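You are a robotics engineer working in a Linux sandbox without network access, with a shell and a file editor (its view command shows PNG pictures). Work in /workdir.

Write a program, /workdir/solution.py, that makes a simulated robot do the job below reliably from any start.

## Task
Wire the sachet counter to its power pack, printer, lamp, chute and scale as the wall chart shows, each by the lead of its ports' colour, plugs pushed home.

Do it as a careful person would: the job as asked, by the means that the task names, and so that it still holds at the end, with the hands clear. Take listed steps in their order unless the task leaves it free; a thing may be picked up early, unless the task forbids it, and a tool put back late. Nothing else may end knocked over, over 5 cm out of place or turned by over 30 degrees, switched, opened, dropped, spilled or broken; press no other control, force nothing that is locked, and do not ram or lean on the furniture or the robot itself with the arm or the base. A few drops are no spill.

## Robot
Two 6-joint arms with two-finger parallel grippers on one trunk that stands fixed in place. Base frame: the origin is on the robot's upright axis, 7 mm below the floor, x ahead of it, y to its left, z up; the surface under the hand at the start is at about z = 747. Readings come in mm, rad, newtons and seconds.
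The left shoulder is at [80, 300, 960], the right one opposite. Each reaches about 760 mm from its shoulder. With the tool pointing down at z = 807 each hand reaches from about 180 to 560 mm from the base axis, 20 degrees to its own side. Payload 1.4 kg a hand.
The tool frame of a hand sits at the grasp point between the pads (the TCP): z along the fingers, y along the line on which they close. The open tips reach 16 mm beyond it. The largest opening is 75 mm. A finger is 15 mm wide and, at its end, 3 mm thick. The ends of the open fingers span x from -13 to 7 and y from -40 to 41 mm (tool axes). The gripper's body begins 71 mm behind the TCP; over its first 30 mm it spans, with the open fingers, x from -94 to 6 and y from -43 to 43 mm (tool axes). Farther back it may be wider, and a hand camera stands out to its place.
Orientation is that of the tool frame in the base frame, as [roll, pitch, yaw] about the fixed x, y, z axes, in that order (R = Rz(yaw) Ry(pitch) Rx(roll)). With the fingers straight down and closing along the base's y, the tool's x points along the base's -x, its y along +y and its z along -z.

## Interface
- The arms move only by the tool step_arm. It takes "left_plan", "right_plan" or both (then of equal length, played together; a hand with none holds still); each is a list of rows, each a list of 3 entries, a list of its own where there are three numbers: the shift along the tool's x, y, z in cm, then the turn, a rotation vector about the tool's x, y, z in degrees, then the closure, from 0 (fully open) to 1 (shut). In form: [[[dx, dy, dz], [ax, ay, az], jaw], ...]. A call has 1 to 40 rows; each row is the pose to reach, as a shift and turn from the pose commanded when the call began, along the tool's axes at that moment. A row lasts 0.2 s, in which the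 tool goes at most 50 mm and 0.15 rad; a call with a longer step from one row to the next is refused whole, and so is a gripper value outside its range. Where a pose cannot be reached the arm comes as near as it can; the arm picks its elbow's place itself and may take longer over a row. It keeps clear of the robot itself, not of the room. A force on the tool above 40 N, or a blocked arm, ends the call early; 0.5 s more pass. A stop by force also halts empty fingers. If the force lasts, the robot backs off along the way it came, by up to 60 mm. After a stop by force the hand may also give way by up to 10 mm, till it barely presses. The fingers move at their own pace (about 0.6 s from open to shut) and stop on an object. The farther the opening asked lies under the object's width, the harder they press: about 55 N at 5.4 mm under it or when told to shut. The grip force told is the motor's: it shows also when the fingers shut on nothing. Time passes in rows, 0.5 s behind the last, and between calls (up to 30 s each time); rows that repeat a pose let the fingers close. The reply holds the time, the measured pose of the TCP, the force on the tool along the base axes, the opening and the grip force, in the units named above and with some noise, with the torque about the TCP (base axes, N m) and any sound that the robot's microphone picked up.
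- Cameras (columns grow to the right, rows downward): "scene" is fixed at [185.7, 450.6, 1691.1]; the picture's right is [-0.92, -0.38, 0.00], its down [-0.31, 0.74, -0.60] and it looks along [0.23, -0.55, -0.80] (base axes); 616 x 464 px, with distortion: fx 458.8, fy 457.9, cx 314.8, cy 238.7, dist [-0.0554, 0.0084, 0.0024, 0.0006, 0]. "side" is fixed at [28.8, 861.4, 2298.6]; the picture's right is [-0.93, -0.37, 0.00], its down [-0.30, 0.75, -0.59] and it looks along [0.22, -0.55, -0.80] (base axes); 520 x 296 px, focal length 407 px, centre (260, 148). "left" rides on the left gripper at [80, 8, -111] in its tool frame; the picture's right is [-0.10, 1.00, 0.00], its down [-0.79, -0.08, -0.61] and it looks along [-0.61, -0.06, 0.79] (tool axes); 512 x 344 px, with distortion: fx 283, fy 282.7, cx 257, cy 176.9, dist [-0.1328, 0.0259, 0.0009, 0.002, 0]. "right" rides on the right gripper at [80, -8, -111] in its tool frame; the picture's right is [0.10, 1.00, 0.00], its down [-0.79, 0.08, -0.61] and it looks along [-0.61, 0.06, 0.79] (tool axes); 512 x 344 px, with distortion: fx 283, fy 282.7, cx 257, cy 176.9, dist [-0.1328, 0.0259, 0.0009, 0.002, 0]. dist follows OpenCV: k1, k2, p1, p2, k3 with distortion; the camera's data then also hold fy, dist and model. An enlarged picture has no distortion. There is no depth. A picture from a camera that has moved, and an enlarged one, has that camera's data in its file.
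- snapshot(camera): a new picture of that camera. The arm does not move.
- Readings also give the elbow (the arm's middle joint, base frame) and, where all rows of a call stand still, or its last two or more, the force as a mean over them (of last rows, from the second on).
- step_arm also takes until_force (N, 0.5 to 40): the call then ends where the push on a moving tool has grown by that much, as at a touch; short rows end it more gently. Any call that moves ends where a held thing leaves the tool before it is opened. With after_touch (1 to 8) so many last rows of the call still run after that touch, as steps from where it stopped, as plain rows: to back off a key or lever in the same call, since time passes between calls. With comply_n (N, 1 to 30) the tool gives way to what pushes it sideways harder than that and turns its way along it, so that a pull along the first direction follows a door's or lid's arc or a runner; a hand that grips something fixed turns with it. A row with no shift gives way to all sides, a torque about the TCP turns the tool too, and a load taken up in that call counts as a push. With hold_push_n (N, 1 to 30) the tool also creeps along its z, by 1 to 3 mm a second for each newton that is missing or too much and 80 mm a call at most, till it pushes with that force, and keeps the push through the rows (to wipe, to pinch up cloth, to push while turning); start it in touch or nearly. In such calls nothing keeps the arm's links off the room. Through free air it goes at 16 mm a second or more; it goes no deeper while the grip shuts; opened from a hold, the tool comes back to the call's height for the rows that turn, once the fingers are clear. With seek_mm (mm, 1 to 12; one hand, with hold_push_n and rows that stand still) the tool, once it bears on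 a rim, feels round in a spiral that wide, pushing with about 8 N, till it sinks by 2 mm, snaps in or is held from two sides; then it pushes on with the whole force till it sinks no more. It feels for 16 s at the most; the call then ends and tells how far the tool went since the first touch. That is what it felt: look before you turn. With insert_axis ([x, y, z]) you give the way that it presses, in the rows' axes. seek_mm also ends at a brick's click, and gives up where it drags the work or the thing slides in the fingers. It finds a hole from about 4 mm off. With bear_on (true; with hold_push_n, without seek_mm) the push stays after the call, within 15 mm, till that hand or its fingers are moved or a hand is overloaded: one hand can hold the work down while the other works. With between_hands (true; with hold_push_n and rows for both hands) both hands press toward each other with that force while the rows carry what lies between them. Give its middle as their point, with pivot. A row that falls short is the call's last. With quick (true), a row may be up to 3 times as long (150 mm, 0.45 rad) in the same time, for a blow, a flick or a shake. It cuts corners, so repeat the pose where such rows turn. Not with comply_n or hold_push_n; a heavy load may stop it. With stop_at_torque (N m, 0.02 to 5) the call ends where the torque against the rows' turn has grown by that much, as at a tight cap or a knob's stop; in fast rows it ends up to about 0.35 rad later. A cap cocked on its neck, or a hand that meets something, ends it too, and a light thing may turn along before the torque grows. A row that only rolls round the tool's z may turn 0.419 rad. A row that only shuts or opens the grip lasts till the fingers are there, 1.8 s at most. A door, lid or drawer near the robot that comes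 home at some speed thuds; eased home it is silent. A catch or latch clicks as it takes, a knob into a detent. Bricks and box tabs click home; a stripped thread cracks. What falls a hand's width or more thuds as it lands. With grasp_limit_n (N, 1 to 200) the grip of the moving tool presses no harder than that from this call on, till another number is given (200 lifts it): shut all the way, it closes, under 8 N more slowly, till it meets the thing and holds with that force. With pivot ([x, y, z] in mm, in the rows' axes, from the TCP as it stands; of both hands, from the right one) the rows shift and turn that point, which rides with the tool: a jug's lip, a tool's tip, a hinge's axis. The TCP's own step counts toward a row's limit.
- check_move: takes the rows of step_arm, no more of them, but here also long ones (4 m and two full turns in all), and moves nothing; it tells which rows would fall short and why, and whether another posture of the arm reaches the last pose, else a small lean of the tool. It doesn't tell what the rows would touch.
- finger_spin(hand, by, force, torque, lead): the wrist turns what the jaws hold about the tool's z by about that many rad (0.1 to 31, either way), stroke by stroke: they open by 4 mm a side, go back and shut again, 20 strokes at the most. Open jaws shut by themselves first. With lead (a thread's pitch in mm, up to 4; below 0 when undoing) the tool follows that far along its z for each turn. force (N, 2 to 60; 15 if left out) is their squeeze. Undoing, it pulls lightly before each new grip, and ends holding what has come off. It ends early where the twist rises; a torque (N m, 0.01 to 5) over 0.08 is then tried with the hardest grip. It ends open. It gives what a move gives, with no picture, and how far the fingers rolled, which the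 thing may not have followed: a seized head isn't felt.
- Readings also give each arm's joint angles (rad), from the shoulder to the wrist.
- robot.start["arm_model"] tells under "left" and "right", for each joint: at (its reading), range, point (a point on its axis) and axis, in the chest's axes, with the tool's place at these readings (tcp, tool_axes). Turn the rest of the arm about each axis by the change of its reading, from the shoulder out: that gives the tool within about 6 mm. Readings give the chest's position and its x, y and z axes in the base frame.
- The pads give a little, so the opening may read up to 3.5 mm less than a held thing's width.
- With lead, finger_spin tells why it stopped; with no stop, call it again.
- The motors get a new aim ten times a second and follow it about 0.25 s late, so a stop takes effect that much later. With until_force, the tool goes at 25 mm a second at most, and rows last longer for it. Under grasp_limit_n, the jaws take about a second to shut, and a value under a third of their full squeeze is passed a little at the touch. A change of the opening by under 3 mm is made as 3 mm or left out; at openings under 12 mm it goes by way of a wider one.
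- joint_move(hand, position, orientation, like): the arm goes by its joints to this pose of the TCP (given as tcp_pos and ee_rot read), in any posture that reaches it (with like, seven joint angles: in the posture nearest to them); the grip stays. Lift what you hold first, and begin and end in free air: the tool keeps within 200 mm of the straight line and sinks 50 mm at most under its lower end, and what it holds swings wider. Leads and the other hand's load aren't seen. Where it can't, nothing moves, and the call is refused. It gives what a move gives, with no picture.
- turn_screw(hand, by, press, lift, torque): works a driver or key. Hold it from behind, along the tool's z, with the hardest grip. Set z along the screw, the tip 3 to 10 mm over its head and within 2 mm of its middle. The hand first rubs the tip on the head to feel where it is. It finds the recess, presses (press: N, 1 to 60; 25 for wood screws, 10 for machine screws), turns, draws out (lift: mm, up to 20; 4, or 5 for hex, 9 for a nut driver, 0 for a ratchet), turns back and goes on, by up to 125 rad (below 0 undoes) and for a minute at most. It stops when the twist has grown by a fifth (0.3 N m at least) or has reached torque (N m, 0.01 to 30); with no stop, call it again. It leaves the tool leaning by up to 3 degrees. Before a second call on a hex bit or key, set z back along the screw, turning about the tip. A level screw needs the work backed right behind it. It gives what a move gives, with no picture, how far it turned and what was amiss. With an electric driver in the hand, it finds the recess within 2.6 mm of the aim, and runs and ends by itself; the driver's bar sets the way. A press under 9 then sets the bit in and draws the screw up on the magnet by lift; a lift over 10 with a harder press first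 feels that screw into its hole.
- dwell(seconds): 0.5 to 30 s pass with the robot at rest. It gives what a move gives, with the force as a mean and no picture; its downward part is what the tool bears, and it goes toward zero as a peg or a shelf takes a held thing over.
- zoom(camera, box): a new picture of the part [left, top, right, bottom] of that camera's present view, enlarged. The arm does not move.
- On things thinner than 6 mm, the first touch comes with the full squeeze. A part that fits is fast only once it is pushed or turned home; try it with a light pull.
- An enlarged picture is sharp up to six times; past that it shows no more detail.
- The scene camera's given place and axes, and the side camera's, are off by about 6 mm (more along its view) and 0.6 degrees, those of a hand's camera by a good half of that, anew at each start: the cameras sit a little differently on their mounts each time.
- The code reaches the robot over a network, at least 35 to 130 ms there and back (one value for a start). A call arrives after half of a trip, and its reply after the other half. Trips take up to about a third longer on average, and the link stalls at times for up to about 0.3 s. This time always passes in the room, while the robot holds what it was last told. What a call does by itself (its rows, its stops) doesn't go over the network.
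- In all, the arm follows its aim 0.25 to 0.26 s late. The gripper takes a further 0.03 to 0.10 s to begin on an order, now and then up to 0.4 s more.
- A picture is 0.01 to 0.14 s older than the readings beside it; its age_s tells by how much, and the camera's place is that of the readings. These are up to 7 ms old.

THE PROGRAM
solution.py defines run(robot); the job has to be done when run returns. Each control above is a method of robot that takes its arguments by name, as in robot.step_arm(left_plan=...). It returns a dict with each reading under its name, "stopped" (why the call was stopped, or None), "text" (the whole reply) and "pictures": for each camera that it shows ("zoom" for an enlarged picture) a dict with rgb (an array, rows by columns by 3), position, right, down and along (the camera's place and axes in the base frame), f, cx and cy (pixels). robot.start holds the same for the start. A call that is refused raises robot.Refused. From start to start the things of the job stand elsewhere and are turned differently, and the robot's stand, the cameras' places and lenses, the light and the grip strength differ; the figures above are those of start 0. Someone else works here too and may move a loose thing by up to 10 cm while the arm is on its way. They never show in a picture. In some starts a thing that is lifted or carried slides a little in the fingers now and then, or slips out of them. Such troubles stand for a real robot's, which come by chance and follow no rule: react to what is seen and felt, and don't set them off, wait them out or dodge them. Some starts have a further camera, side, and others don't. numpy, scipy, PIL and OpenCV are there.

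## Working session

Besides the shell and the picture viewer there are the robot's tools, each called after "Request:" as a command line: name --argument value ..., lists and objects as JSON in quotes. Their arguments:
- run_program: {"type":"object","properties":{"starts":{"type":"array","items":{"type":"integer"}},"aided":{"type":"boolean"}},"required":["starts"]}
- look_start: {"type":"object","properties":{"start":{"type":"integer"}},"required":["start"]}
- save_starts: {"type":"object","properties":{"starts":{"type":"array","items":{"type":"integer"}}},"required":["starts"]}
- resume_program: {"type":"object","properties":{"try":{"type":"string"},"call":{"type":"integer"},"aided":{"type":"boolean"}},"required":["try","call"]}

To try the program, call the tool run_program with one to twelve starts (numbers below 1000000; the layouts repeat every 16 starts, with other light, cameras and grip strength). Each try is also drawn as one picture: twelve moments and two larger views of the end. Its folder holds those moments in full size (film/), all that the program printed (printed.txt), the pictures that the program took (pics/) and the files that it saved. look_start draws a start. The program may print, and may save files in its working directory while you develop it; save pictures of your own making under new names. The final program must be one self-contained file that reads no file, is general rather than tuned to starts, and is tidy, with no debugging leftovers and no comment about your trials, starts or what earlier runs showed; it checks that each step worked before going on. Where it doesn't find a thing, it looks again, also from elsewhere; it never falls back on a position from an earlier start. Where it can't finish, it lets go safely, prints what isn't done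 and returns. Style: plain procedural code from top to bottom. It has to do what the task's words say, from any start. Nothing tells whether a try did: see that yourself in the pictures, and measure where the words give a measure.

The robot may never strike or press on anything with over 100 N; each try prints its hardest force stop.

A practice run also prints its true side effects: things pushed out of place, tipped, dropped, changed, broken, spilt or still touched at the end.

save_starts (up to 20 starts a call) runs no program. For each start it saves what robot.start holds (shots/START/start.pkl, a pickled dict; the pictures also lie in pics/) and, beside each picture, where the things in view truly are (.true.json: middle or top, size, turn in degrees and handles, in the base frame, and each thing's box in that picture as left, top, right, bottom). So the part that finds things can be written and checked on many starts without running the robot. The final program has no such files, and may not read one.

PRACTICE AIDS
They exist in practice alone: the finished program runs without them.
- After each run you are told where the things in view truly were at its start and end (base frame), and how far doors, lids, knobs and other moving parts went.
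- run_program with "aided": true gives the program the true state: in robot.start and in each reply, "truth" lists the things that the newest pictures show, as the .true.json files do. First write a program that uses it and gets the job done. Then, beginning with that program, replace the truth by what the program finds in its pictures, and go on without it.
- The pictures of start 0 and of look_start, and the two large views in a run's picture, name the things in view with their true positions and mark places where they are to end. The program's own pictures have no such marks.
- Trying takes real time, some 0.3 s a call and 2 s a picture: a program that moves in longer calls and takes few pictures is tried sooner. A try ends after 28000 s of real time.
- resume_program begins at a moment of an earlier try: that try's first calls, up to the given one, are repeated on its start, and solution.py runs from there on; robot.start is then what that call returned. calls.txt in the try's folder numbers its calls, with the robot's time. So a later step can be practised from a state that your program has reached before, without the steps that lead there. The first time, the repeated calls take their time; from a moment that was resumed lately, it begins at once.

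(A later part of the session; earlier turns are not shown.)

```bash
cd /workdir && cat src/a_base.py
```

```text
"""Wires the sachet counter to its five devices, each by the lead of its ports' colour.

Lengths are in mm. Most poses are given in the bench frame: its origin is the counter's middle
port, x points into the devices, y to the left and z up. The joint readings are some degrees
off, so both arms are first calibrated against the port plates, and every grasp and every
insertion is then guided by the hand's own camera.
"""
import itertools

import cv2
import numpy as np
from scipy.interpolate import NearestNDInterpolator
from scipy.ndimage import uniform_filter
from scipy.optimize import least_squares
from scipy.sparse.csgraph import dijkstra
from scipy.spatial import cKDTree
from scipy.spatial.distance import cdist
from scipy.spatial.transform import Rotation
from scipy.special import ndtr

# The robot.
SIDE = {"left": 1.0, "right": -1.0}
UPPER_ARM, FOREARM, WRIST_LINK, FOREARM_BEND = 264.0, 252.24, 74.0, 0.24017
WRIST = np.array([-44.0, 0.0, -166.3])
JOINT_MIN = np.array([-2.583, -1.535, 0.45, -1.535, 0.035, -2.059])
JOINT_MAX = np.array([3.019, 2.059, 3.054, 1.535, 3.106, 2.059])
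FRICTION = np.array([0.0045, 0.013, 0.011, 0.012, 0.009, 0.008])  # lag of each joint, rad
STIFFNESS = np.array([80.0, 80.0, 80.0, 10.0, 10.0, 10.0]) * 1000  # of each joint, N mm / rad
GIVE = np.array([0.15, 0.07, 0.07, 0.02, 0.02, 0.02])  # the share of that bending which the readings miss
STRAIN = 0.42  # a joint that stays farther from its aim counts as blocked, rad
OPEN, EMPTY = 75.0, 0.6
FINGER_TIP = (6.0, 1.85, 15.6)  # x, y beyond the pad, z
FINGER = [(16, -5, 3), (-3, -26, 8), (-30, -58, 20), (-50, -94, 28), (-65, -94, 28)]  # z, x, thickness
TRUNK_FRONT, TRUNK_MIDDLE, TRUNK_HALF = 156.0, 821.0, 37.0  # the shelf that carries the arms
WIDE = (40, 0, 472, 290)

# The devices.
COLOURS = ["black", "white", "yellow", "red", "blue"]  # the chart's order, left to right on the counter
DEVICES = ["power pack", "printer", "lamp", "chute", "scale"]
PORT_PITCH = 50.0
PLATE = 14.35  # half the side of a port's plate
HOLE = {"black": (3.7, 3.7, 3.7), "white": (7.0, 3.15, 0.3), "yellow": (2.6, 2.6, 2.6),
        "red": (2.6, 2.6, 2.6), "blue": (6.8, 5.0, 0.3)}  # half width, half height, corner radius
HUE = {"yellow": 47, "red": 2, "blue": 222}
TABLE = -40.0
WEIGHTS = (-40.0, 42.0)  # the check weights stand beyond this x, and this far left of the power pack's port
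MAP_CORNER = np.array([-310.0, -540.0])

# The plugs, in a frame at the middle of the body with x towards the pin.
BODY, BOOT, RADIUS, CORNER, BOOT_RADII = 14.0, 10.0, 6.5, 2.0, (2.8, 4.1)
PIN_SECTION = {"black": (2.75, 2.75, 2.75), "white": (6.1, 2.25, 0.3), "yellow": (1.75, 1.75, 1.75),
               "red": (1.75, 1.75, 1.75), "blue": (5.9, 4.1, 0.3)}
PIN = {"black": 10.0, "white": 9.0, "yellow": 14.0, "red": 14.0, "blue": 13.0}
WIDTH = {"black": 13.0, "white": 17.0, "yellow": 13.0, "red": 13.0, "blue": 17.0}
CONTRAST = {"black": 1.0, "white": 0.32, "yellow": 1.1, "red": 1.0, "blue": 0.8}  # against the table, as a log ratio
CORD = 2.0  # radius
LEAD = 425.0  # from plug to plug
HANG = 190.0  # the length over which a plugged cord comes down to the table
STEP = 5.0
SPRING, SET, PLUG_DRAG = 6000.0, 0.7, 13.0  # a cord's stiffness, the share of its bends that stays, a plug's friction
LEAN = 42.0  # the hand's pitch for plugging in: less, and it meets the counter; more, the table
TIPS = np.array([2.0, 0.0, 14.0])
KNUCKLE = np.array([-92.0, 0.0, -71.0])  # the part of the hand that comes nearest to the counter
LIFT = 62.0
TIP = 1.15  # how far a flat plug that stands on its edge is rolled, rad
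MOVES = 36  # at most
SKEWS = (0, 12, -12, 24, -24)  # how far the hand may be turned from a plug, which the closing fingers bring into line
TILTS = [(0, 0), (15, 0), (-15, 0), (30, 0), (0, 12), (0, -12), (0, 22), (0, -22), (20, 22), (20, -22)]  # pitch, roll

# The calibration vector: the bench's yaw and place, each port's y and, for each hand, six
# joint offsets, the turn of its camera and the play of its first joint.
PORT_Y = 4
HAND_AT = {"left": 14, "right": 24}
PRIOR = np.r_[0.5, [200.0] * 3, [0.01] * 5, [4.0] * 5, ([0.04] * 6 + [0.004] * 3 + [0.002]) * 2]

S = {}  # what is known about this run


class Trouble(Exception):
    """A step did not work."""


# ---------------------------------------------------------------- geometry

def turn(axis, angle):
    c, s = np.cos(angle), np.sin(angle)
    return np.array({"x": [[1, 0, 0], [0, c, -s], [0, s, c]],
                     "y": [[c, 0, s], [0, 1, 0], [-s, 0, c]],
                     "z": [[c, -s, 0], [s, c, 0], [0, 0, 1]]}[axis])


def pose(rotation, place):
    T = np.eye(4)
    T[:3, :3], T[:3, 3] = rotation, place
    return T


def inv(T):
    return pose(T[:3, :3].T, -T[:3, :3].T @ T[:3, 3])


def apply(T, points):
    return np.asarray(points) @ T[:3, :3].T + T[:3, 3]


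def nudge(T, step):
    """T turned about its own origin by step[:3] and shifted by step[3:]."""
    return pose(cv2.Rodrigues(np.array(step[:3], float))[0] @ T[:3, :3], T[:3, 3] + step[3:])


def gap(T, start):
    """The nudge that takes start to T."""
    return np.r_[Rotation.from_matrix(T[:3, :3] @ start[:3, :3].T).as_rotvec(), T[:3, 3] - start[:3, 3]]


def shifted(T, x=0.0, y=0.0, z=0.0):
    return pose(T[:3, :3], T[:3, 3] + [x, y, z])


def tool(heading, pitch, place):
    """A tool pose; pitch is the forward lean of the fingers from straight down. Degrees."""
    return pose(turn("z", np.radians(heading)) @ turn("y", np.pi - np.radians(pitch)), place)


def wrap(degrees):
    return (degrees + 180) % 360 - 180


def bearing(vectors):
    return np.degrees(np.arctan2(vectors[..., 1], vectors[..., 0]))


def box_distance(y, z, half_y, half_z, radius):
    u, v = np.abs(y) - half_y + radius, np.abs(z) - half_z + radius
    return np.hypot(np.maximum(u, 0), np.maximum(v, 0)) + np.minimum(np.maximum(u, v), 0) - radius


# ---------------------------------------------------------------- the arms

def forward(hand, q):
    s = SIDE[hand]
    swing = turn("z", -s * q[0])
    angles = np.array([q[1], q[1] + q[2] - FOREARM_BEND, q[1] + q[2] + q[3]])
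    links = np.array([UPPER_ARM, FOREARM, WRIST_LINK])
    wrist = swing @ [20 + links @ np.sin(angles), 0, links @ np.cos(angles)]
    R = swing @ turn("y", angles[2]) @ turn("x", -s * (q[4] - np.pi / 2)) @ turn("z", -s * q[5])
    return pose(R, wrist + [60, 300 * s, 960] - R @ WRIST)


def inverse(hand, T):
    """The joint angles for a base-frame pose; beyond the reach, the elbow comes out straight."""
    s = SIDE[hand]
    wrist = apply(T, WRIST) - [60, 300 * s, 960]
    swing = np.arctan2(wrist[1], wrist[0])
    R = turn("z", -swing) @ T[:3, :3]
    lean = np.arctan2(R[0, 2], R[2, 2]) % (2 * np.pi)
    x = np.hypot(wrist[0], wrist[1]) - 20 - WRIST_LINK * np.sin(lean)
    z = wrist[2] - WRIST_LINK * np.cos(lean)
    bend = np.arccos(np.clip((x * x + z * z - UPPER_ARM ** 2 - FOREARM ** 2) / (2 * UPPER_ARM * FOREARM), -1, 1))
    upper = np.arctan2(x, z) - np.arctan2(FOREARM * np.sin(bend), UPPER_ARM + FOREARM * np.cos(bend))
    return np.array([-s * swing, upper, bend + FOREARM_BEND, lean - upper - bend - FOREARM_BEND,
                     np.pi / 2 + s * np.arcsin(R[1, 2]), -s * np.arctan2(R[1, 0], R[1, 1])])


def joint_room(q):
    return min((q - JOINT_MIN).min(), (JOINT_MAX - q).min())


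def read_pose(hand):
    reply = S["reply"]
    return pose(Rotation.from_euler("xyz", reply[hand + "_ee_rot"]).as_matrix(), reply[hand + "_tcp_pos"])


def read_joints(hand):
    return inverse(hand, read_pose(hand))


def bench_in_base(cal):
    return pose(turn("z", cal[0]), cal[1:4])


def sag(q):
    """How far the arm's own weight bends it beyond the readings."""
    upper, fore, lean = q[1], q[1] + q[2] - FOREARM_BEND, q[1] + q[2] + q[3]
    wrist = np.sin(lean) * (1 + np.sin(q[4])) / 2 - 0.2 * np.cos(lean)
    elbow = 0.3 * wrist + np.sin(fore)
    return np.array([0, 0.0055 * (elbow + 1.5 * np.sin(upper)), 0.0055 * elbow, 0.008 * wrist, 0, 0])


def true_pose(hand, q, cal=None, slack=0.0):
    """Where the tool is in the bench frame when the joints read q."""
    cal = S["cal"] if cal is None else cal
    own = cal[HAND_AT[hand]:]
    q = q + own[:6] + sag(q)
    q[0] -= own[9] * slack
    return inv(bench_in_base(cal)) @ forward(hand, q)


def joints_for(hand, T):
    """The readings at which the tool is at the bench-frame pose T."""
    q = inverse(hand, bench_in_base(S["cal"]) @ T) - S["cal"][HAND_AT[hand]:][:6]
    return q - sag(q)


def slopes(hand, q, point):
    """How the tool turns, and how a point of it moves, with each joint."""
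    offset = pose(np.eye(3), point)
    T = true_pose(hand, q) @ offset
    return np.array([gap(true_pose(hand, q + 1e-5 * step) @ offset, T) / 1e-5 for step in np.eye(6)]).T


def here(hand):
    q = read_joints(hand)
    lag = S["aim"][hand] - q
    return true_pose(hand, q - GIVE * (lag - np.clip(lag, -FRICTION, FRICTION)), slack=S["slack"][hand])


def camera_mount(hand, cal=None):
    """The camera in the tool frame."""
    own = (S["cal"] if cal is None else cal)[HAND_AT[hand]:]
    R, tip = cv2.Rodrigues(own[6:9].copy())[0], np.array([FINGER_TIP[0], 0, FINGER_TIP[2]])
    return pose(R, tip - R @ tip) @ S["mount"][hand]


def take_reply(reply):
    before = {hand: read_joints(hand)[0] for hand in SIDE}
    S["reply"] = reply
    S["snaps"] += "snap" in reply["text"]
    if "pop" in reply["text"]:
        S["snapped"], S["suspect"] = set(), list(S["plugged"])
    for hand in SIDE:
        moved = read_joints(hand)[0] - before[hand]
        S["slack"][hand] = np.clip(S["slack"][hand] + moved / 0.003, -1, 1)
    dev_reply(reply)  # DEV


def rows_for(hand, path):
    start, rows, spin = inv(forward(hand, S["aim"][hand])), [], np.zeros(3)
    for q in path:
        step = gap(start @ forward(hand, q), np.eye(4))
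        spin = step[:3] if step[:3] @ spin > -1 else step[:3] * (1 - 2 * np.pi / np.linalg.norm(step[:3]))
        rows.append([list(step[3:] / 10), list(np.degrees(spin)), 1 - S["opening"][hand] / OPEN])
    return rows


def play(hand, path):
    """Sends the arm through a list of joint aims; tells whether it went through them all."""
    for first in range(0, len(path), 20):
        part = path[first:first + 20]
        reply = S["robot"].step_arm(**{hand + "_plan": rows_for(hand, part)})
        S["aim"][hand] = part[-1]
        take_reply(reply)
        if S["reply"]["stopped"] or "out of reach" in S["reply"]["text"]:
            S["aim"][hand] = read_joints(hand)
            S["stopped"].add(hand)
            return False
    return True


def go(hand, path):
    if min(joint_room(q) for q in path) < -0.01 or not play(hand, path):
        raise Trouble("the %s arm did not get through" % hand)


def between(hand, q0, q1, mm=25.0, rad=0.11):
    """Rows from q0 to q1, straight in the joints."""
    count = 1
    while True:
        path = [q0 + (q1 - q0) * k / count for k in range(count + 1)]
        poses = [forward(hand, q) for q in path]
        steps = np.array([gap(b, a) for a, b in zip(poses, poses[1:])])
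        excess = max(np.linalg.norm(steps[:, 3:], axis=1).max() / mm, np.linalg.norm(steps[:, :3], axis=1).max() / rad)
        if excess <= 1:
            return path[1:]
        count = int(count * excess) + 1


def straight(hand, start, goal, mm=25.0, rad=0.11):
    """Rows along a straight line between two bench-frame poses."""
    step = gap(goal, start)
    count = int(max(np.linalg.norm(step[3:]) / mm, np.linalg.norm(step[:3]) / rad)) + 1
    return [joints_for(hand, nudge(start, step * k / count)) for k in range(1, count + 1)]


def glide(hand, goal, mm=25.0):
    go(hand, straight(hand, true_pose(hand, S["aim"][hand]), goal, mm))


def steer(hand, goal, point):
    """One move of a point of the tool to a nearby pose.

    A joint sticks until its aim is well ahead and then jumps, so each one either stays or makes
    at least that jump. How far the joints trail their aims is learnt on the way.
    """
    q, offset, weight = read_joints(hand), pose(np.eye(3), point), np.array([45, 45, 45, 1, 1, 1])
    J, miss = weight[:, None] * slopes(hand, q, point), weight * gap(goal @ offset, here(hand) @ offset)
    scatter = (0.25 * FRICTION * np.linalg.norm(J, axis=0)) ** 2
    options = []
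    for moving in list(itertools.product((0, 1), repeat=6))[1:]:
        step = np.linalg.lstsq(J * moving, miss, rcond=None)[0]
        options.append(np.sign(step) * np.maximum(np.abs(step), 0.7 * FRICTION) * moving)
    step = min(options, key=lambda step: np.sum((J @ step - miss) ** 2) + scatter @ (step != 0))
    sides, trail = ((step > 0).astype(int), np.arange(6)), S["trail"][hand]
    aim = q + step + np.sign(step) * trail[sides]
    go(hand, between(hand, S["aim"][hand], aim, max(4.0, np.linalg.norm(miss[3:]) / 5)))
    lag = np.clip((aim - read_joints(hand)) * np.sign(step), 0.3 * FRICTION, 2.2 * FRICTION)
    dev_print("    steer", (step * 1000).round(), ((read_joints(hand) - q) * 1000).round(), gap(here(hand) @ offset, goal @ offset) * [57, 57, 57, 1, 1, 1])  # DEV
    return sides, (lag - trail[sides]) * (step != 0)


def settle(hand, goal, point, within, tries=5):
    """Brings a point of the tool to its place in a nearby pose, in free air."""
    for _ in range(tries):
        if np.linalg.norm((apply(goal, point) - apply(here(hand), point)) / within) < 1:
            break
        sides, surprise = steer(hand, goal, point)
        S["trail"][hand][sides] += 0.3 * surprise


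def press(hand, T, point, force, rows=2):
    """Strains the joints so that the tool keeps the pose T while a point of it presses with a force, in N."""
    q = joints_for(hand, T)
    strain = (1 + GIVE) * (slopes(hand, q, point)[3:].T @ force) / STIFFNESS
    aim = q + strain * STRAIN / max(STRAIN, np.abs(strain).max())
    return play(hand, between(hand, S["aim"][hand], aim, 18.0) + [aim] * rows)


def press_harder(hand, force):
    """Lets the robot itself raise the push towards the devices, beyond what strained joints may give."""
    forwards = true_pose(hand, S["aim"][hand])[0, :3]
    rows = rows_for(hand, [S["aim"][hand]] * 15)
    take_reply(S["robot"].step_arm(**{hand + "_plan": rows}, hold_push_n=force, insert_axis=list(forwards)))
    if S["reply"]["stopped"]:
        S["aim"][hand] = read_joints(hand)
    S["stopped"].add(hand)


def felt_push(hand):
    return -(turn("z", -S["cal"][0]) @ S["reply"][hand + "_wrist_force"])[0]


def set_fingers(hand, opening):
    S["opening"][hand] = opening
    play(hand, [S["aim"][hand]] * 2)
    return S["reply"][hand + "_width"]
```

```bash
cd /workdir && cat src/b_cal.py src/c_plan.py
```

```text
# ---------------------------------------------------------------- pictures

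def project(view, camera, points):
    local = (np.asarray(points) - camera[:3, 3]) @ camera[:3, :3]
    return view["centre"] + view["f"] * local[..., :2] / np.maximum(local[..., 2:], 1.0)


def sample(image, pixels):
    pixels = np.clip(pixels, -1e4, 1e4).astype(np.float32)
    if pixels.ndim == 2:
        return cv2.remap(image, pixels[None], None, cv2.INTER_LINEAR)[0]
    return cv2.remap(image, pixels, None, cv2.INTER_LINEAR)


def disc(radius):
    return cv2.getStructuringElement(cv2.MORPH_ELLIPSE, (2 * int(radius) + 1,) * 2)


def cover(view, camera, solids, margin):
    """A mask of the pixels that lie within margin of any of these convex solids."""
    mask = np.zeros(view["image"].shape[:2], np.uint8)
    for points in solids:
        depth = (np.asarray(points) - camera[:3, 3]) @ camera[:3, 2]
        if depth.min() > 10:
            hull = cv2.convexHull(np.round(project(view, camera, points)).astype(np.int32))
            cv2.fillConvexPoly(mask, hull, 1)
            cv2.polylines(mask, [hull], True, 1, 1 + int(2 * margin * view["f"] / depth.mean()))
    return mask


def finger_solids(opening):
    solids = [[[x, s * (opening / 2 + y), z] for z, front, thick in pair for x in (front, 6.5) for y in (0, thick)]
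              for s in (-1, 1) for pair in zip(FINGER, FINGER[1:])]
    return solids + [list(itertools.product((-94, 6.5), (-45, 45), (-64, -100)))]


def look(hand, box=WIDE):
    """A picture from the hand's camera, with the camera's place in the bench frame."""
    picture = S["robot"].zoom(camera=hand, box=[int(edge) for edge in box])["pictures"]["zoom"]
    dev_picture(hand, picture)  # DEV
    return make_view(hand, picture)


def given_camera(picture):
    u, _, vt = np.linalg.svd(np.array([picture["right"], picture["down"], picture["along"]]).T)
    return pose(u @ vt, picture["position"])


def make_view(hand, picture):
    view = {"hand": hand, "image": picture["rgb"].astype(np.float32), "f": picture["f"],
            "centre": np.array([picture["cx"], picture["cy"]]), "slack": S["slack"][hand],
            "q": inverse(hand, given_camera(picture) @ inv(S["given mount"][hand]))}
    view["camera"] = view_camera(view, S["cal"])
    fingers = cover(view, camera_mount(hand), finger_solids(S["reply"][hand + "_width"]), 1.2)
    view["free"] = (1 - fingers).astype(np.float32)
    return view


def view_camera(view, cal):
    return true_pose(view["hand"], view["q"], cal, view["slack"]) @ camera_mount(view["hand"], cal)


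def look_at(hand, point, reach):
    """An enlarged picture that shows at least reach mm around a bench-frame point."""
    lens = S["lens"][hand]
    local = apply(inv(here(hand) @ camera_mount(hand)), point)
    ray = local[:2] / max(local[2], 1.0)
    middle = np.array([lens["cx"], lens["cy"]]) + lens["f"] * ray * (1 + lens["dist"][0] * min(ray @ ray, 1.0))
    size = np.array(lens["rgb"].shape[1::-1])
    half = size * min(0.5, lens["f"] * reach / max(local[2], 1.0) / size[1])
    middle = np.clip(middle, half, size - half)
    return look(hand, np.r_[middle - half, middle + half])


def colourness(image, colour):
    """A measure that is higher on things of this colour than around them."""
    r, g, b = np.moveaxis(image + 8, -1, 0)
    mean = (r + g + b) / 3
    if colour == "white":
        return np.log(np.minimum(np.minimum(r, g), b))
    if colour == "black":
        return -np.log(np.maximum(np.maximum(r, g), b))
    return {"red": r - g, "blue": b - (r + 2 * g) / 3, "yellow": np.minimum(r, g) - b}[colour] / mean


# ---------------------------------------------------------------- calibration

def find_finger_tips(view, brightness, mount, opening):
    y, z = np.meshgrid(np.arange(-20, 20, 0.125), np.arange(-32, 28, 0.125))
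    ky, kz = np.meshgrid(np.arange(-40, 41) * 0.125, np.arange(-40, 41) * 0.125)
    inside = ((np.abs(ky) < 0.5) & (kz < -0.9)).astype(np.uint8)
    outside = ((np.abs(np.hypot(ky, kz + 1) - 3.2) < 0.3) & (kz > -1.5)).astype(np.uint8)
    tips = []
    for s in (-1, 1):
        grid = np.dstack([0 * y + FINGER_TIP[0], s * (opening / 2 + FINGER_TIP[1] + y), FINGER_TIP[2] + z])
        pixels = project(view, mount, grid)
        patch = cv2.GaussianBlur(sample(brightness, pixels), (0, 0), 1.2)
        light, dark = cv2.erode(patch, outside, borderValue=0), cv2.dilate(patch, inside, borderValue=255)
        at = np.unravel_index(np.argmax(light - dark), patch.shape)
        if light[at] < 1.3 * dark[at]:
            return None
        tip = (np.abs(y - y[at]) < 2.5) & (np.abs(z - z[at]) < 2.2) & (patch < (light[at] + dark[at]) / 2)
        end = np.nonzero(tip.sum(1) >= 5)[0].max()
        tips.append(pixels[end, round(np.nonzero(tip[end - 5:end])[1].mean())])
    return np.array(tips)


def calibrate_mount(hand):
    """Finds how the camera sits on the hand from where it sees the open fingertips."""
    given, pictures = S["given mount"][hand], []
    S["opening"][hand] = OPEN
    for y, pitch in ((300, 5), (220, 0), (260, 50), (330, 60), (180, 10)):
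        goal = inverse(hand, tool(0, pitch, [280 + pitch, y * SIDE[hand], 950 + pitch]))
        play(hand, between(hand, S["aim"][hand], goal) + [goal])
        view = look(hand, (130, 62, 382, 232))
        pictures.append(view["image"].max(2) / np.percentile(view["image"], 80) * 120)
        opening = S["reply"][hand + "_width"]
        tips = find_finger_tips(view, np.max(pictures, 0), given, opening) if len(pictures) > 1 else None
        if tips is not None:
            points = [[FINGER_TIP[0], s * (opening / 2 + FINGER_TIP[1]), FINGER_TIP[2]] for s in (-1, 1)]
            fit = least_squares(lambda x: np.r_[3 * (project(view, nudge(given, x), points) - tips).ravel(),
                                                x / [0.004, 0.004, 0.004, 4, 4, 4]], np.zeros(6), x_scale="jac")
            dev_print("mount", hand, fit.x, fit.cost)  # DEV
            if fit.cost < 15:
                S["mount"][hand] = nudge(given, fit.x)
                return
    raise Trouble("the %s camera does not show its fingertips" % hand)


def port_place(port, cal=None):
    """Ports 0 to 4 are the counter's, 5 to 9 those of the devices, both in the order of COLOURS."""
    return np.array([0.0, (S["cal"] if cal is None else cal)[PORT_Y + port], 0.0])


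def match_plate(view, camera, place, colour, blur):
    """Compares the picture with a port's plate. Gives the normal equations for the camera's nudge."""
    sight = place - camera[:3, 3]
    depth = sight @ camera[:3, 2]
    if depth < 30 or sight[0] < 0.4 * np.linalg.norm(sight):
        return None
    pixel = depth / view["f"]
    step = max(0.3, 0.6 * pixel, 0.4 * blur)
    count = int((PLATE + 2.2 + blur) / step)
    y, z = np.meshgrid(np.arange(-count, count + 1) * step, np.arange(-count, count + 1) * step)
    points = place + np.dstack([0 * y, y, z])
    pixels = project(view, camera, points)
    seen = sample(view["free"], pixels) > 0.99
    if seen.mean() < 0.2:
        return None
    patch = sample(view["image"], pixels)
    if blur:
        share = cv2.GaussianBlur(seen.astype(np.float32), (0, 0), blur / step)
        patch = cv2.GaussianBlur(patch * seen[..., None], (0, 0), blur / step) / np.maximum(share, 1e-3)[..., None]
    soft = np.sqrt(blur ** 2 + (0.9 * pixel) ** 2 + 0.2 ** 2)
    rim, hole = box_distance(y, z, PLATE, PLATE, 1.6) / soft, box_distance(y, z, *HOLE[colour]) / soft
    thin = min(1, 0.3 / soft)
    shapes = np.dstack([ndtr(-rim), thin * np.exp(-rim ** 2 / 2), ndtr(-hole), thin * np.exp(-hole ** 2 / 2)])
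    along_z, along_y = (part[seen] for part in np.gradient(shapes, step, axis=(0, 1)))
    basis = np.dstack([shapes, 1 + 0 * y, y / 100, z / 100])[seen]
    patch, rays, weight = patch[seen], points[seen] - camera[:3, 3], np.ones(seen.sum())
    for _ in range(3):
        ridge = np.diag([1, 1, 1, 1, 0, 1, 1]) * 2e-4 * len(basis)
        solver = np.linalg.inv(basis.T @ (basis * weight[:, None]) + ridge) @ (basis.T * weight)
        paints = solver @ patch
        rest = patch - basis @ paints
        error = np.linalg.norm(rest, axis=1)
        scale = max(3 * np.median(error), 0.15 * np.linalg.norm(paints[:4], axis=1).max(), 1.0)
        weight = 1 / (1 + (error / scale) ** 2) ** 2
    H, b = np.zeros((6, 6)), np.zeros(6)
    for channel in range(3):
        gy, gz = along_y @ paints[:4, channel], along_z @ paints[:4, channel]
        slope = np.c_[-(gy * rays[:, 1] + gz * rays[:, 2]) / rays[:, 0], gy, gz]
        J = np.c_[np.cross(rays, slope), slope]
        J -= basis @ (solver @ J)
        H += J.T @ (J * weight[:, None])
        b += J.T @ (weight * rest[:, channel])
    signal = (basis[:, :4] @ paints[:4]).var(0).sum()
    noise = (weight * error ** 2).sum() / weight.sum()
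    trust = step ** 2 / ((noise + 4) * 12 * soft ** 2)
    trust /= 1 + trust * (H[4, 4] + H[5, 5]) / 2 * (0.08 + 0.1 * pixel) ** 2
    return {"H": H * trust, "b": b * trust, "quality": signal / (signal + np.mean(error ** 2)),
            "seen": seen.mean(), "paint": paints[0] + paints[4]}


def find_counter(view):
    """The camera's rough place in the bench frame, from the counter's three coloured plates."""
    hsv = cv2.cvtColor(cv2.GaussianBlur(view["image"], (0, 0), 0.8) / 255, cv2.COLOR_RGB2HSV)
    blobs = []
    for hue in HUE.values():
        mask = (np.abs(wrap(hsv[..., 0] - hue)) < 22) & (hsv[..., 1] > 0.42) & (view["free"] > 0)
        outlines = cv2.findContours(mask.astype(np.uint8), cv2.RETR_EXTERNAL, cv2.CHAIN_APPROX_NONE)[0]
        solid = [cv2.moments(o) for o in outlines if cv2.contourArea(o) > max(50, 0.85 * cv2.contourArea(cv2.convexHull(o)))]
        blobs.append([(m["m10"] / m["m00"], m["m01"] / m["m00"], np.sqrt(m["m00"])) for m in solid])
    best, best_camera = 3.0, None
    for trio in map(np.array, itertools.product(*blobs)):
        pixels, spacing = trio[:, :2], np.linalg.norm(trio[0, :2] - trio[2, :2]) / 2
        if np.linalg.norm(pixels[1] - pixels.mean(0)) > 0.1 * spacing or not 1.3 < spacing / trio[1, 2] < 2.5:
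            continue
        ray = np.r_[(pixels[0] - view["centre"]), view["f"]] * PORT_PITCH / spacing
        guess = pose(view["camera"][:3, :3], -view["camera"][:3, :3] @ ray)
        places, spread = [port_place(port) for port in (2, 3, 4)], np.array([0.1, 0.05, 0.2, 100, 100, 100])
        fit = least_squares(lambda x: np.r_[3 * (project(view, nudge(guess, x), places) - pixels).ravel(), x / spread],
                            np.zeros(6), x_scale="jac")
        camera = nudge(guess, fit.x)
        for blur in (3, 2, 2, 1, 1, 0):
            plates = [match_plate(view, camera, port_place(port), COLOURS[port], blur) for port in range(blur > 1, 5)]
            plates = [plate for plate in plates if plate]
            H = np.diag(spread ** -2) + sum(plate["H"] for plate in plates)
            camera = nudge(camera, np.linalg.solve(H, sum(plate["b"] for plate in plates) - gap(camera, guess) / spread ** 2))
        quality = sum(plate["quality"] for plate in plates)
        if quality > best:
            best, best_camera = quality, camera
    return best_camera


def camera_slopes(view, cal):
    """How the view's camera moves with each entry of the calibration."""
    camera, slopes = view_camera(view, cal), np.zeros((6, len(cal)))
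    for entry in [*range(4), *range(HAND_AT[view["hand"]], HAND_AT[view["hand"]] + 10)]:
        slopes[:, entry] = gap(view_camera(view, cal + 1e-5 * np.eye(len(cal))[entry]), camera) / 1e-5
    return slopes


def learn_camera(view, camera):
    """Takes a roughly known place of the camera into the calibration."""
    cal, noise = S["cal"], np.diag([0.01, 0.01, 0.01, 3.0, 3.0, 3.0]) ** 2
    for _ in range(4):
        J = camera_slopes(view, cal)
        gain = S["doubt"] @ J.T @ np.linalg.inv(J @ S["doubt"] @ J.T + noise)
        cal = S["cal"] + gain @ (gap(camera, view_camera(view, cal)) + J @ (cal - S["cal"]))
    S["cal"], S["doubt"] = cal, S["doubt"] - gain @ J @ S["doubt"]
    view["camera"] = camera


def aim_at_plates(view, ports, reach=22):
    """Turns the view's camera so that the coloured plates fall roughly where they are seen."""
    y, z = np.meshgrid(np.arange(-reach - 19.0, reach + 20), np.arange(-reach - 19.0, reach + 20))
    total, used = np.zeros(y.shape), []
    for port in ports:
        pixels = project(view, view["camera"], port_place(port) + np.dstack([0 * y, y, z]))
        if COLOURS[port % 5] in HUE and sample(view["free"], pixels).mean() > 0.7:
            patch = np.clip(colourness(sample(view["image"], pixels), COLOURS[port % 5]), 0.2, 0.7)
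            total += cv2.blur(patch, (27, 27)) - cv2.blur(patch, (39, 39))
            used.append(port_place(port))
    if used:
        row, column = np.unravel_index(np.argmax(total[19:-19, 19:-19]), (2 * reach + 1,) * 2)
        wanted = np.mean(used, 0) - view["camera"][:3, 3]
        seen = wanted + [0, column - reach, row - reach]
        view["camera"] = nudge(view["camera"], np.r_[np.cross(seen, wanted) / (wanted @ wanted), 0, 0, 0])


def learn_plates(view):
    """Fits the view to the plates found so far and takes the result into the calibration."""
    size = len(PRIOR)
    prior = np.diag(np.r_[np.zeros(size), np.array([0.002, 0.004, 0.002, 0.5, 0.5, 0.7]) ** -2])
    prior[:size, :size] = np.linalg.inv(S["doubt"])
    J = np.c_[camera_slopes(view, S["cal"]), np.eye(6)]
    expected, camera, change = view_camera(view, S["cal"]), view["camera"], np.zeros(size + 6)
    for blur in (4, 3, 2, 1, 0, 0):
        H, b, good = prior.copy(), np.zeros(size + 6), 0
        for port in S["found"]:
            plate = match_plate(view, camera, port_place(port, S["cal"] + change[:size]), COLOURS[port % 5], blur)
            if plate and plate["seen"] > 0.5 and plate["quality"] > (0.3 if blur else 0.65) and (port % 5 or blur < 3):
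                A, now = J.copy(), gap(camera, expected)
                A[4, PORT_Y + port] -= 1
                now[4] -= change[PORT_Y + port]
                H += A.T @ plate["H"] @ A
                b += A.T @ (plate["b"] + plate["H"] @ now)
                good += 1
        change = np.linalg.solve(H, b)
        camera = nudge(expected, J @ change)
    dev_print("learn", view["hand"], good, round(change @ prior @ change, 1), J @ change * [57, 57, 57, 1, 1, 1])  # DEV
    if good < 2 or change @ prior @ change > 60:
        return False
    S["cal"], S["doubt"] = S["cal"] + change[:size], np.linalg.inv(H)[:size, :size]
    view["camera"] = camera
    return True


def find_device_ports(view):
    """Looks along the row, on both sides of the counter, for the plates that are still missing."""
    ys = np.arange(-520.0, 521.0)
    y, z = np.meshgrid(ys, np.arange(-18.0, 19.0))
    pixels = project(view, view["camera"], np.dstack([0 * y, y, z]))
    strip, free = sample(view["image"], pixels), sample(view["free"], pixels)
    usable = (cv2.blur(free, (37, 37))[18] > 0.97) & (np.abs(ys) > 2.7 * PORT_PITCH)
    usable &= np.abs(ys - view["camera"][1, 3]) < -0.9 * view["camera"][0, 3]
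    for port in sorted(set(range(5, 10)) - set(S["found"])):
        colour = COLOURS[port - 5]
        measure = colourness(strip, colour)
        score = np.where(usable, (cv2.blur(measure, (27, 27)) - cv2.blur(measure, (37, 37)))[18], -1)
        if colour == "white":
            score = np.where(usable, (cv2.blur(measure, (23, 15)) - cv2.blur(measure, (13, 5)))[18], -1)
        for _ in range(3):
            if score.max() <= 0:
                break
            place = np.array([0, ys[np.argmax(score)], 0])
            score[np.abs(ys - place[1]) < 15] = -1
            for blur in (2, 1, 1, 0, 0):
                plate = match_plate(view, view["camera"], place, colour, blur)
                if not plate:
                    break
                place[1:] -= np.linalg.solve(plate["H"][4:, 4:] + 0.1 * np.eye(2), plate["b"][4:])
            if plate and plate["quality"] > 0.75 and abs(place[2]) < 3 and name_colour(plate["paint"]) == colour:
                S["cal"][PORT_Y + port] = place[1]
                S["found"].append(port)
                dev_print("port", colour, place, plate["quality"])  # DEV
                break


def name_colour(rgb):
    hue, saturation, value = cv2.cvtColor(np.float32(np.clip(rgb, 1, 255) / 255)[None, None], cv2.COLOR_RGB2HSV)[0, 0]
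    if saturation > 0.45 and value > 0.15:
        return min(HUE, key=lambda colour: abs(wrap(hue - HUE[colour])))
    return "white" if value > 0.35 else "black"


def calibrate_arm(hand):
    """Finds the counter, then looks at the row of ports from many sides."""
    s = SIDE[hand]
    S["opening"][hand] = 10.0
    for y, heading, pitch in ((90, 0, 45), (60, -25, 45), (160, 15, 45), (0, 0, 38), (120, -10, 52)):
        goal = inverse(hand, tool(heading * s, pitch, [330, y * s, 930]))
        play(hand, between(hand, S["aim"][hand], goal) + [goal])
        view = look(hand)
        camera = find_counter(view)
        if camera is not None:
            learn_camera(view, camera)
            if learn_plates(view):
                break
    else:
        raise Trouble("the %s camera does not find the counter" % hand)
    find_device_ports(view)
    tour = [(-130, -60, 90, 0, 40), (-75, -70, 50, 0, 52), (-130, -90, 75, 40, 40), (-130, 30, 75, 35, 30),
            (-75, 70, 50, 0, 52), (-130, 150, 75, -40, 45), (-130, 200, 80, 0, 45), (-75, 240, 50, 0, 52),
            (-130, 200, 75, 35, 45), (-140, 310, 90, -30, 30), (-130, 290, 80, 0, 45)]
    for x, y, z, heading, pitch in tour:
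        goal = tool(heading * s, pitch, [x, y * s, z])
        if room_at(hand, goal, 10.0) < 8:
            continue
        travel(hand, goal)
        view = look(hand)
        aim_at_plates(view, S["found"])
        if learn_plates(view):
            find_device_ports(view)


# ---------------------------------------------------------------- moving about

def hand_points(hand, opening):
    """Balls (x, y, z, radius) in the tool frame that outline the hand, its camera and its wrist."""
    balls = [[x, s * (opening / 2 + thick), z, 0] for z, front, thick in FINGER for x in (front, 6.5) for s in (-1, 1)]
    balls += [[x, y, z, 0] for x in (-94, 6.5) for y in (-44, 44) for z in (-70, -100)]
    return np.array(balls + [[87, 8 * SIDE[hand], -120, 18], [*WRIST, 36]])


def arm_balls(hand, q, opening):
    """The middles, in the base frame, and the radii of balls that outline the hand and the wrist's motors."""
    balls, T = hand_points(hand, opening), forward(hand, q)
    link = turn("z", -SIDE[hand] * q[0]) @ turn("y", q[1] + q[2] + q[3])
    motors = apply(T, WRIST) + np.array([[-62, 0, 0], [0, 0, -WRIST_LINK]]) @ link.T
    return np.concatenate([apply(T, balls[:, :3]), motors]), np.append(balls[:, 3], [36, 42])


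def to_trunk(points, radius):
    shelf = np.maximum(points[:, 0] - TRUNK_FRONT, np.abs(points[:, 2] - TRUNK_MIDDLE) - TRUNK_HALF)
    shoulder = np.maximum(np.hypot(points[:, 0] - 60, np.abs(points[:, 1]) - 300) - 46, points[:, 2] - 1000)
    return (np.minimum(shelf, shoulder) - radius).min()


def clearance(hand, q, opening):
    """The least distance of the hand and wrist from the room and from the trunk, which the robot avoids by its readings."""
    points, radius = arm_balls(hand, q + S["cal"][HAND_AT[hand]:][:6], opening)
    x, y, z = apply(inv(bench_in_base(S["cal"])), points).T
    ports = [port_place(port)[1] for port in S["found"]]
    room = min((np.maximum(-x, z - 220) - radius).min(), to_trunk(points, radius), to_trunk(*arm_balls(hand, q, opening)) - 5)
    room = min(room, (z - TABLE - radius)[radius > 0].min())
    if len(ports) == 10:
        weights = np.max([WEIGHTS[0] - x, max(ports) + WEIGHTS[1] - y, z - TABLE - 70], axis=0)
        room = min(room, (weights - radius).min(), (y - min(ports) + 175 - radius).min())
    return room


def room_at(hand, T, opening):
    """The clearance at a pose, in mm; the room left to the joints' ends counts at 200 mm a radian."""
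    q = joints_for(hand, T)
    room = 200 * joint_room(q)
    return room if room < 0 else min(room, clearance(hand, q, opening))


def lowest(hand, T):
    balls = hand_points(hand, 20.0)
    return (apply(T, balls[:, :3])[:, 2] - balls[:, 3]).min()


def distance_to(T, opening, points):
    """How far bench-frame points stay from the fingers, and from the gap between them, at the pose T."""
    x, y, z = apply(inv(T), points).T
    depth, front, thick = np.array(FINGER[::-1]).T
    sides = [x - 6.5, 0.67 * (np.interp(z, depth, front) - x), np.abs(y) - opening / 2 - np.interp(z, depth, thick), z - 16]
    return np.max(sides, axis=0)


def allowed(hand, path):
    """Asks the robot whether the arm would get through these joint aims."""
    rows = rows_for(hand, path[::-1 - len(path) // 40][::-1])
    text = S["robot"].check_move(**{hand + "_plan": rows})["text"]
    dev_check(hand, path, text)  # DEV
    return "fall short" not in text


def find_way(hand, q0, q1, tether):
    """Rows from q0 to q1 that keep the hand clear, above the plugs and within a cord's reach, or None."""
    start, goal, opening = true_pose(hand, q0), true_pose(hand, q1), max(S["opening"][hand], 17.0)

    def margins(q):
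        T = true_pose(hand, q)
        slack = tether[1] - np.linalg.norm(T[:3, 3] - tether[0]) if tether else 0
        return np.array([200 * joint_room(q) - 4, clearance(hand, q, opening) - 15, lowest(hand, T) - 20, slack])

    need = np.minimum(0, np.minimum(margins(q0), margins(q1))) - 2
    swept = between(hand, q0, q1, 22.0, 0.1)
    shares = np.arange(1, len(swept) + 1) / len(swept)
    bows = [0, 0, 0], None, [0, 0, 35], [-35, 0, 0], [-35, 0, 35], [35, 0, 0], [-70, 0, 35], [0, 0, 80], [70, 0, 0], [35, 0, 130]
    for least, bow in itertools.product((need, np.minimum(need, [0, -12, 0, 0])), bows):
        path = swept
        if bow is not None:
            places = [start[:3, 3] * (1 - t) + goal[:3, 3] * t + np.sin(np.pi * t) * np.array(bow) for t in shares]
            path = [joints_for(hand, pose(true_pose(hand, q)[:3, :3], place)) for q, place in zip(swept, places)]
        if all((margins(q) > least).all() for q in path) and allowed(hand, path):
            return [q for a, b in zip([q0] + path, path) for q in between(hand, a, b, 35.0, 0.14)]
    return None


def travel(hand, goal, tether=None):
    path = find_way(hand, S["aim"][hand], joints_for(hand, goal), tether)
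    if path is None:
        raise Trouble("no clear way for the %s arm" % hand)
    go(hand, path + path[-1:])


def best_pose(hand, poses, need=8):
    """The first of these poses that leaves the arm enough room, or else the roomiest."""
    return max(poses, key=lambda T: min(need, room_at(hand, T, S["opening"][hand])))


def park_joints(hand):
    return inverse(hand, tool(0, 25, [270, 345 * SIDE[hand], 1060]))


def reset_aim(hand):
    """Commands the parked pose outright, since a stop leaves the command at a place that is not told."""
    parked = forward(hand, park_joints(hand))
    take_reply(S["robot"].joint_move(hand=hand, position=list(parked[:3, 3]),
                                     orientation=list(Rotation.from_matrix(parked[:3, :3]).as_euler("xyz"))))
    S["aim"][hand] = park_joints(hand)
    S["stopped"].discard(hand)


def is_parked(hand):
    return np.abs(S["aim"][hand] - park_joints(hand)).max() < 0.05


def park(hand):
    """Takes an arm out of the way. Where no way is found, the robot picks its own."""
    if not is_parked(hand):
        path = find_way(hand, S["aim"][hand], park_joints(hand), None)
        if path:
            go(hand, path + path[-1:])
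    if hand in S["stopped"] or not is_parked(hand):
        reset_aim(hand)


def make_way_for(hand):
    """Parks the other arm, and this one too if it has been stopped."""
    for arm in SIDE:
        if arm != hand or arm in S["stopped"]:
            park(arm)


def get_ready(robot):
    """Draws both arms back from the work and calibrates them."""
    S.clear()
    S.update(robot=robot, reply=robot.start, found=list(range(5)), doubt=np.diag(PRIOR ** 2), cal=np.zeros(len(PRIOR)),
             plugged=[], snapped=set(), suspect=[], snaps=0, surveys=0, idle=0, tried=[], sighted=[], stopped=set(),
             edge=np.array([0, 0, np.inf]), slack=dict.fromkeys(SIDE, 0.0), opening=dict.fromkeys(SIDE, OPEN))
    S["cal"][PORT_Y:PORT_Y + 5] = PORT_PITCH * np.arange(2, -3, -1)
    S["lens"] = {hand: robot.start["pictures"][hand] for hand in SIDE}
    S["given mount"] = {hand: inv(read_pose(hand)) @ given_camera(S["lens"][hand]) for hand in SIDE}
    S["trail"] = {hand: 0.85 * np.array([FRICTION, FRICTION]) for hand in SIDE}
    S["mount"], S["on edge"] = dict(S["given mount"]), set()
    S["aim"] = {hand: read_joints(hand) for hand in SIDE}
    for hand in SIDE:
        start = read_pose(hand)
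        back = inverse(hand, shifted(start, x=min(0, 290 - start[0, 3]), z=np.clip(980 - start[2, 3], -10, 80)))
        play(hand, between(hand, S["aim"][hand], back) + between(hand, back, park_joints(hand)))
        reset_aim(hand)
    for hand in SIDE:
        calibrate_mount(hand)
        calibrate_arm(hand)
        park(hand)
    dev_print("cal", S["cal"][:14], np.degrees(S["cal"][14:24]), np.degrees(S["cal"][24:]))  # DEV
```

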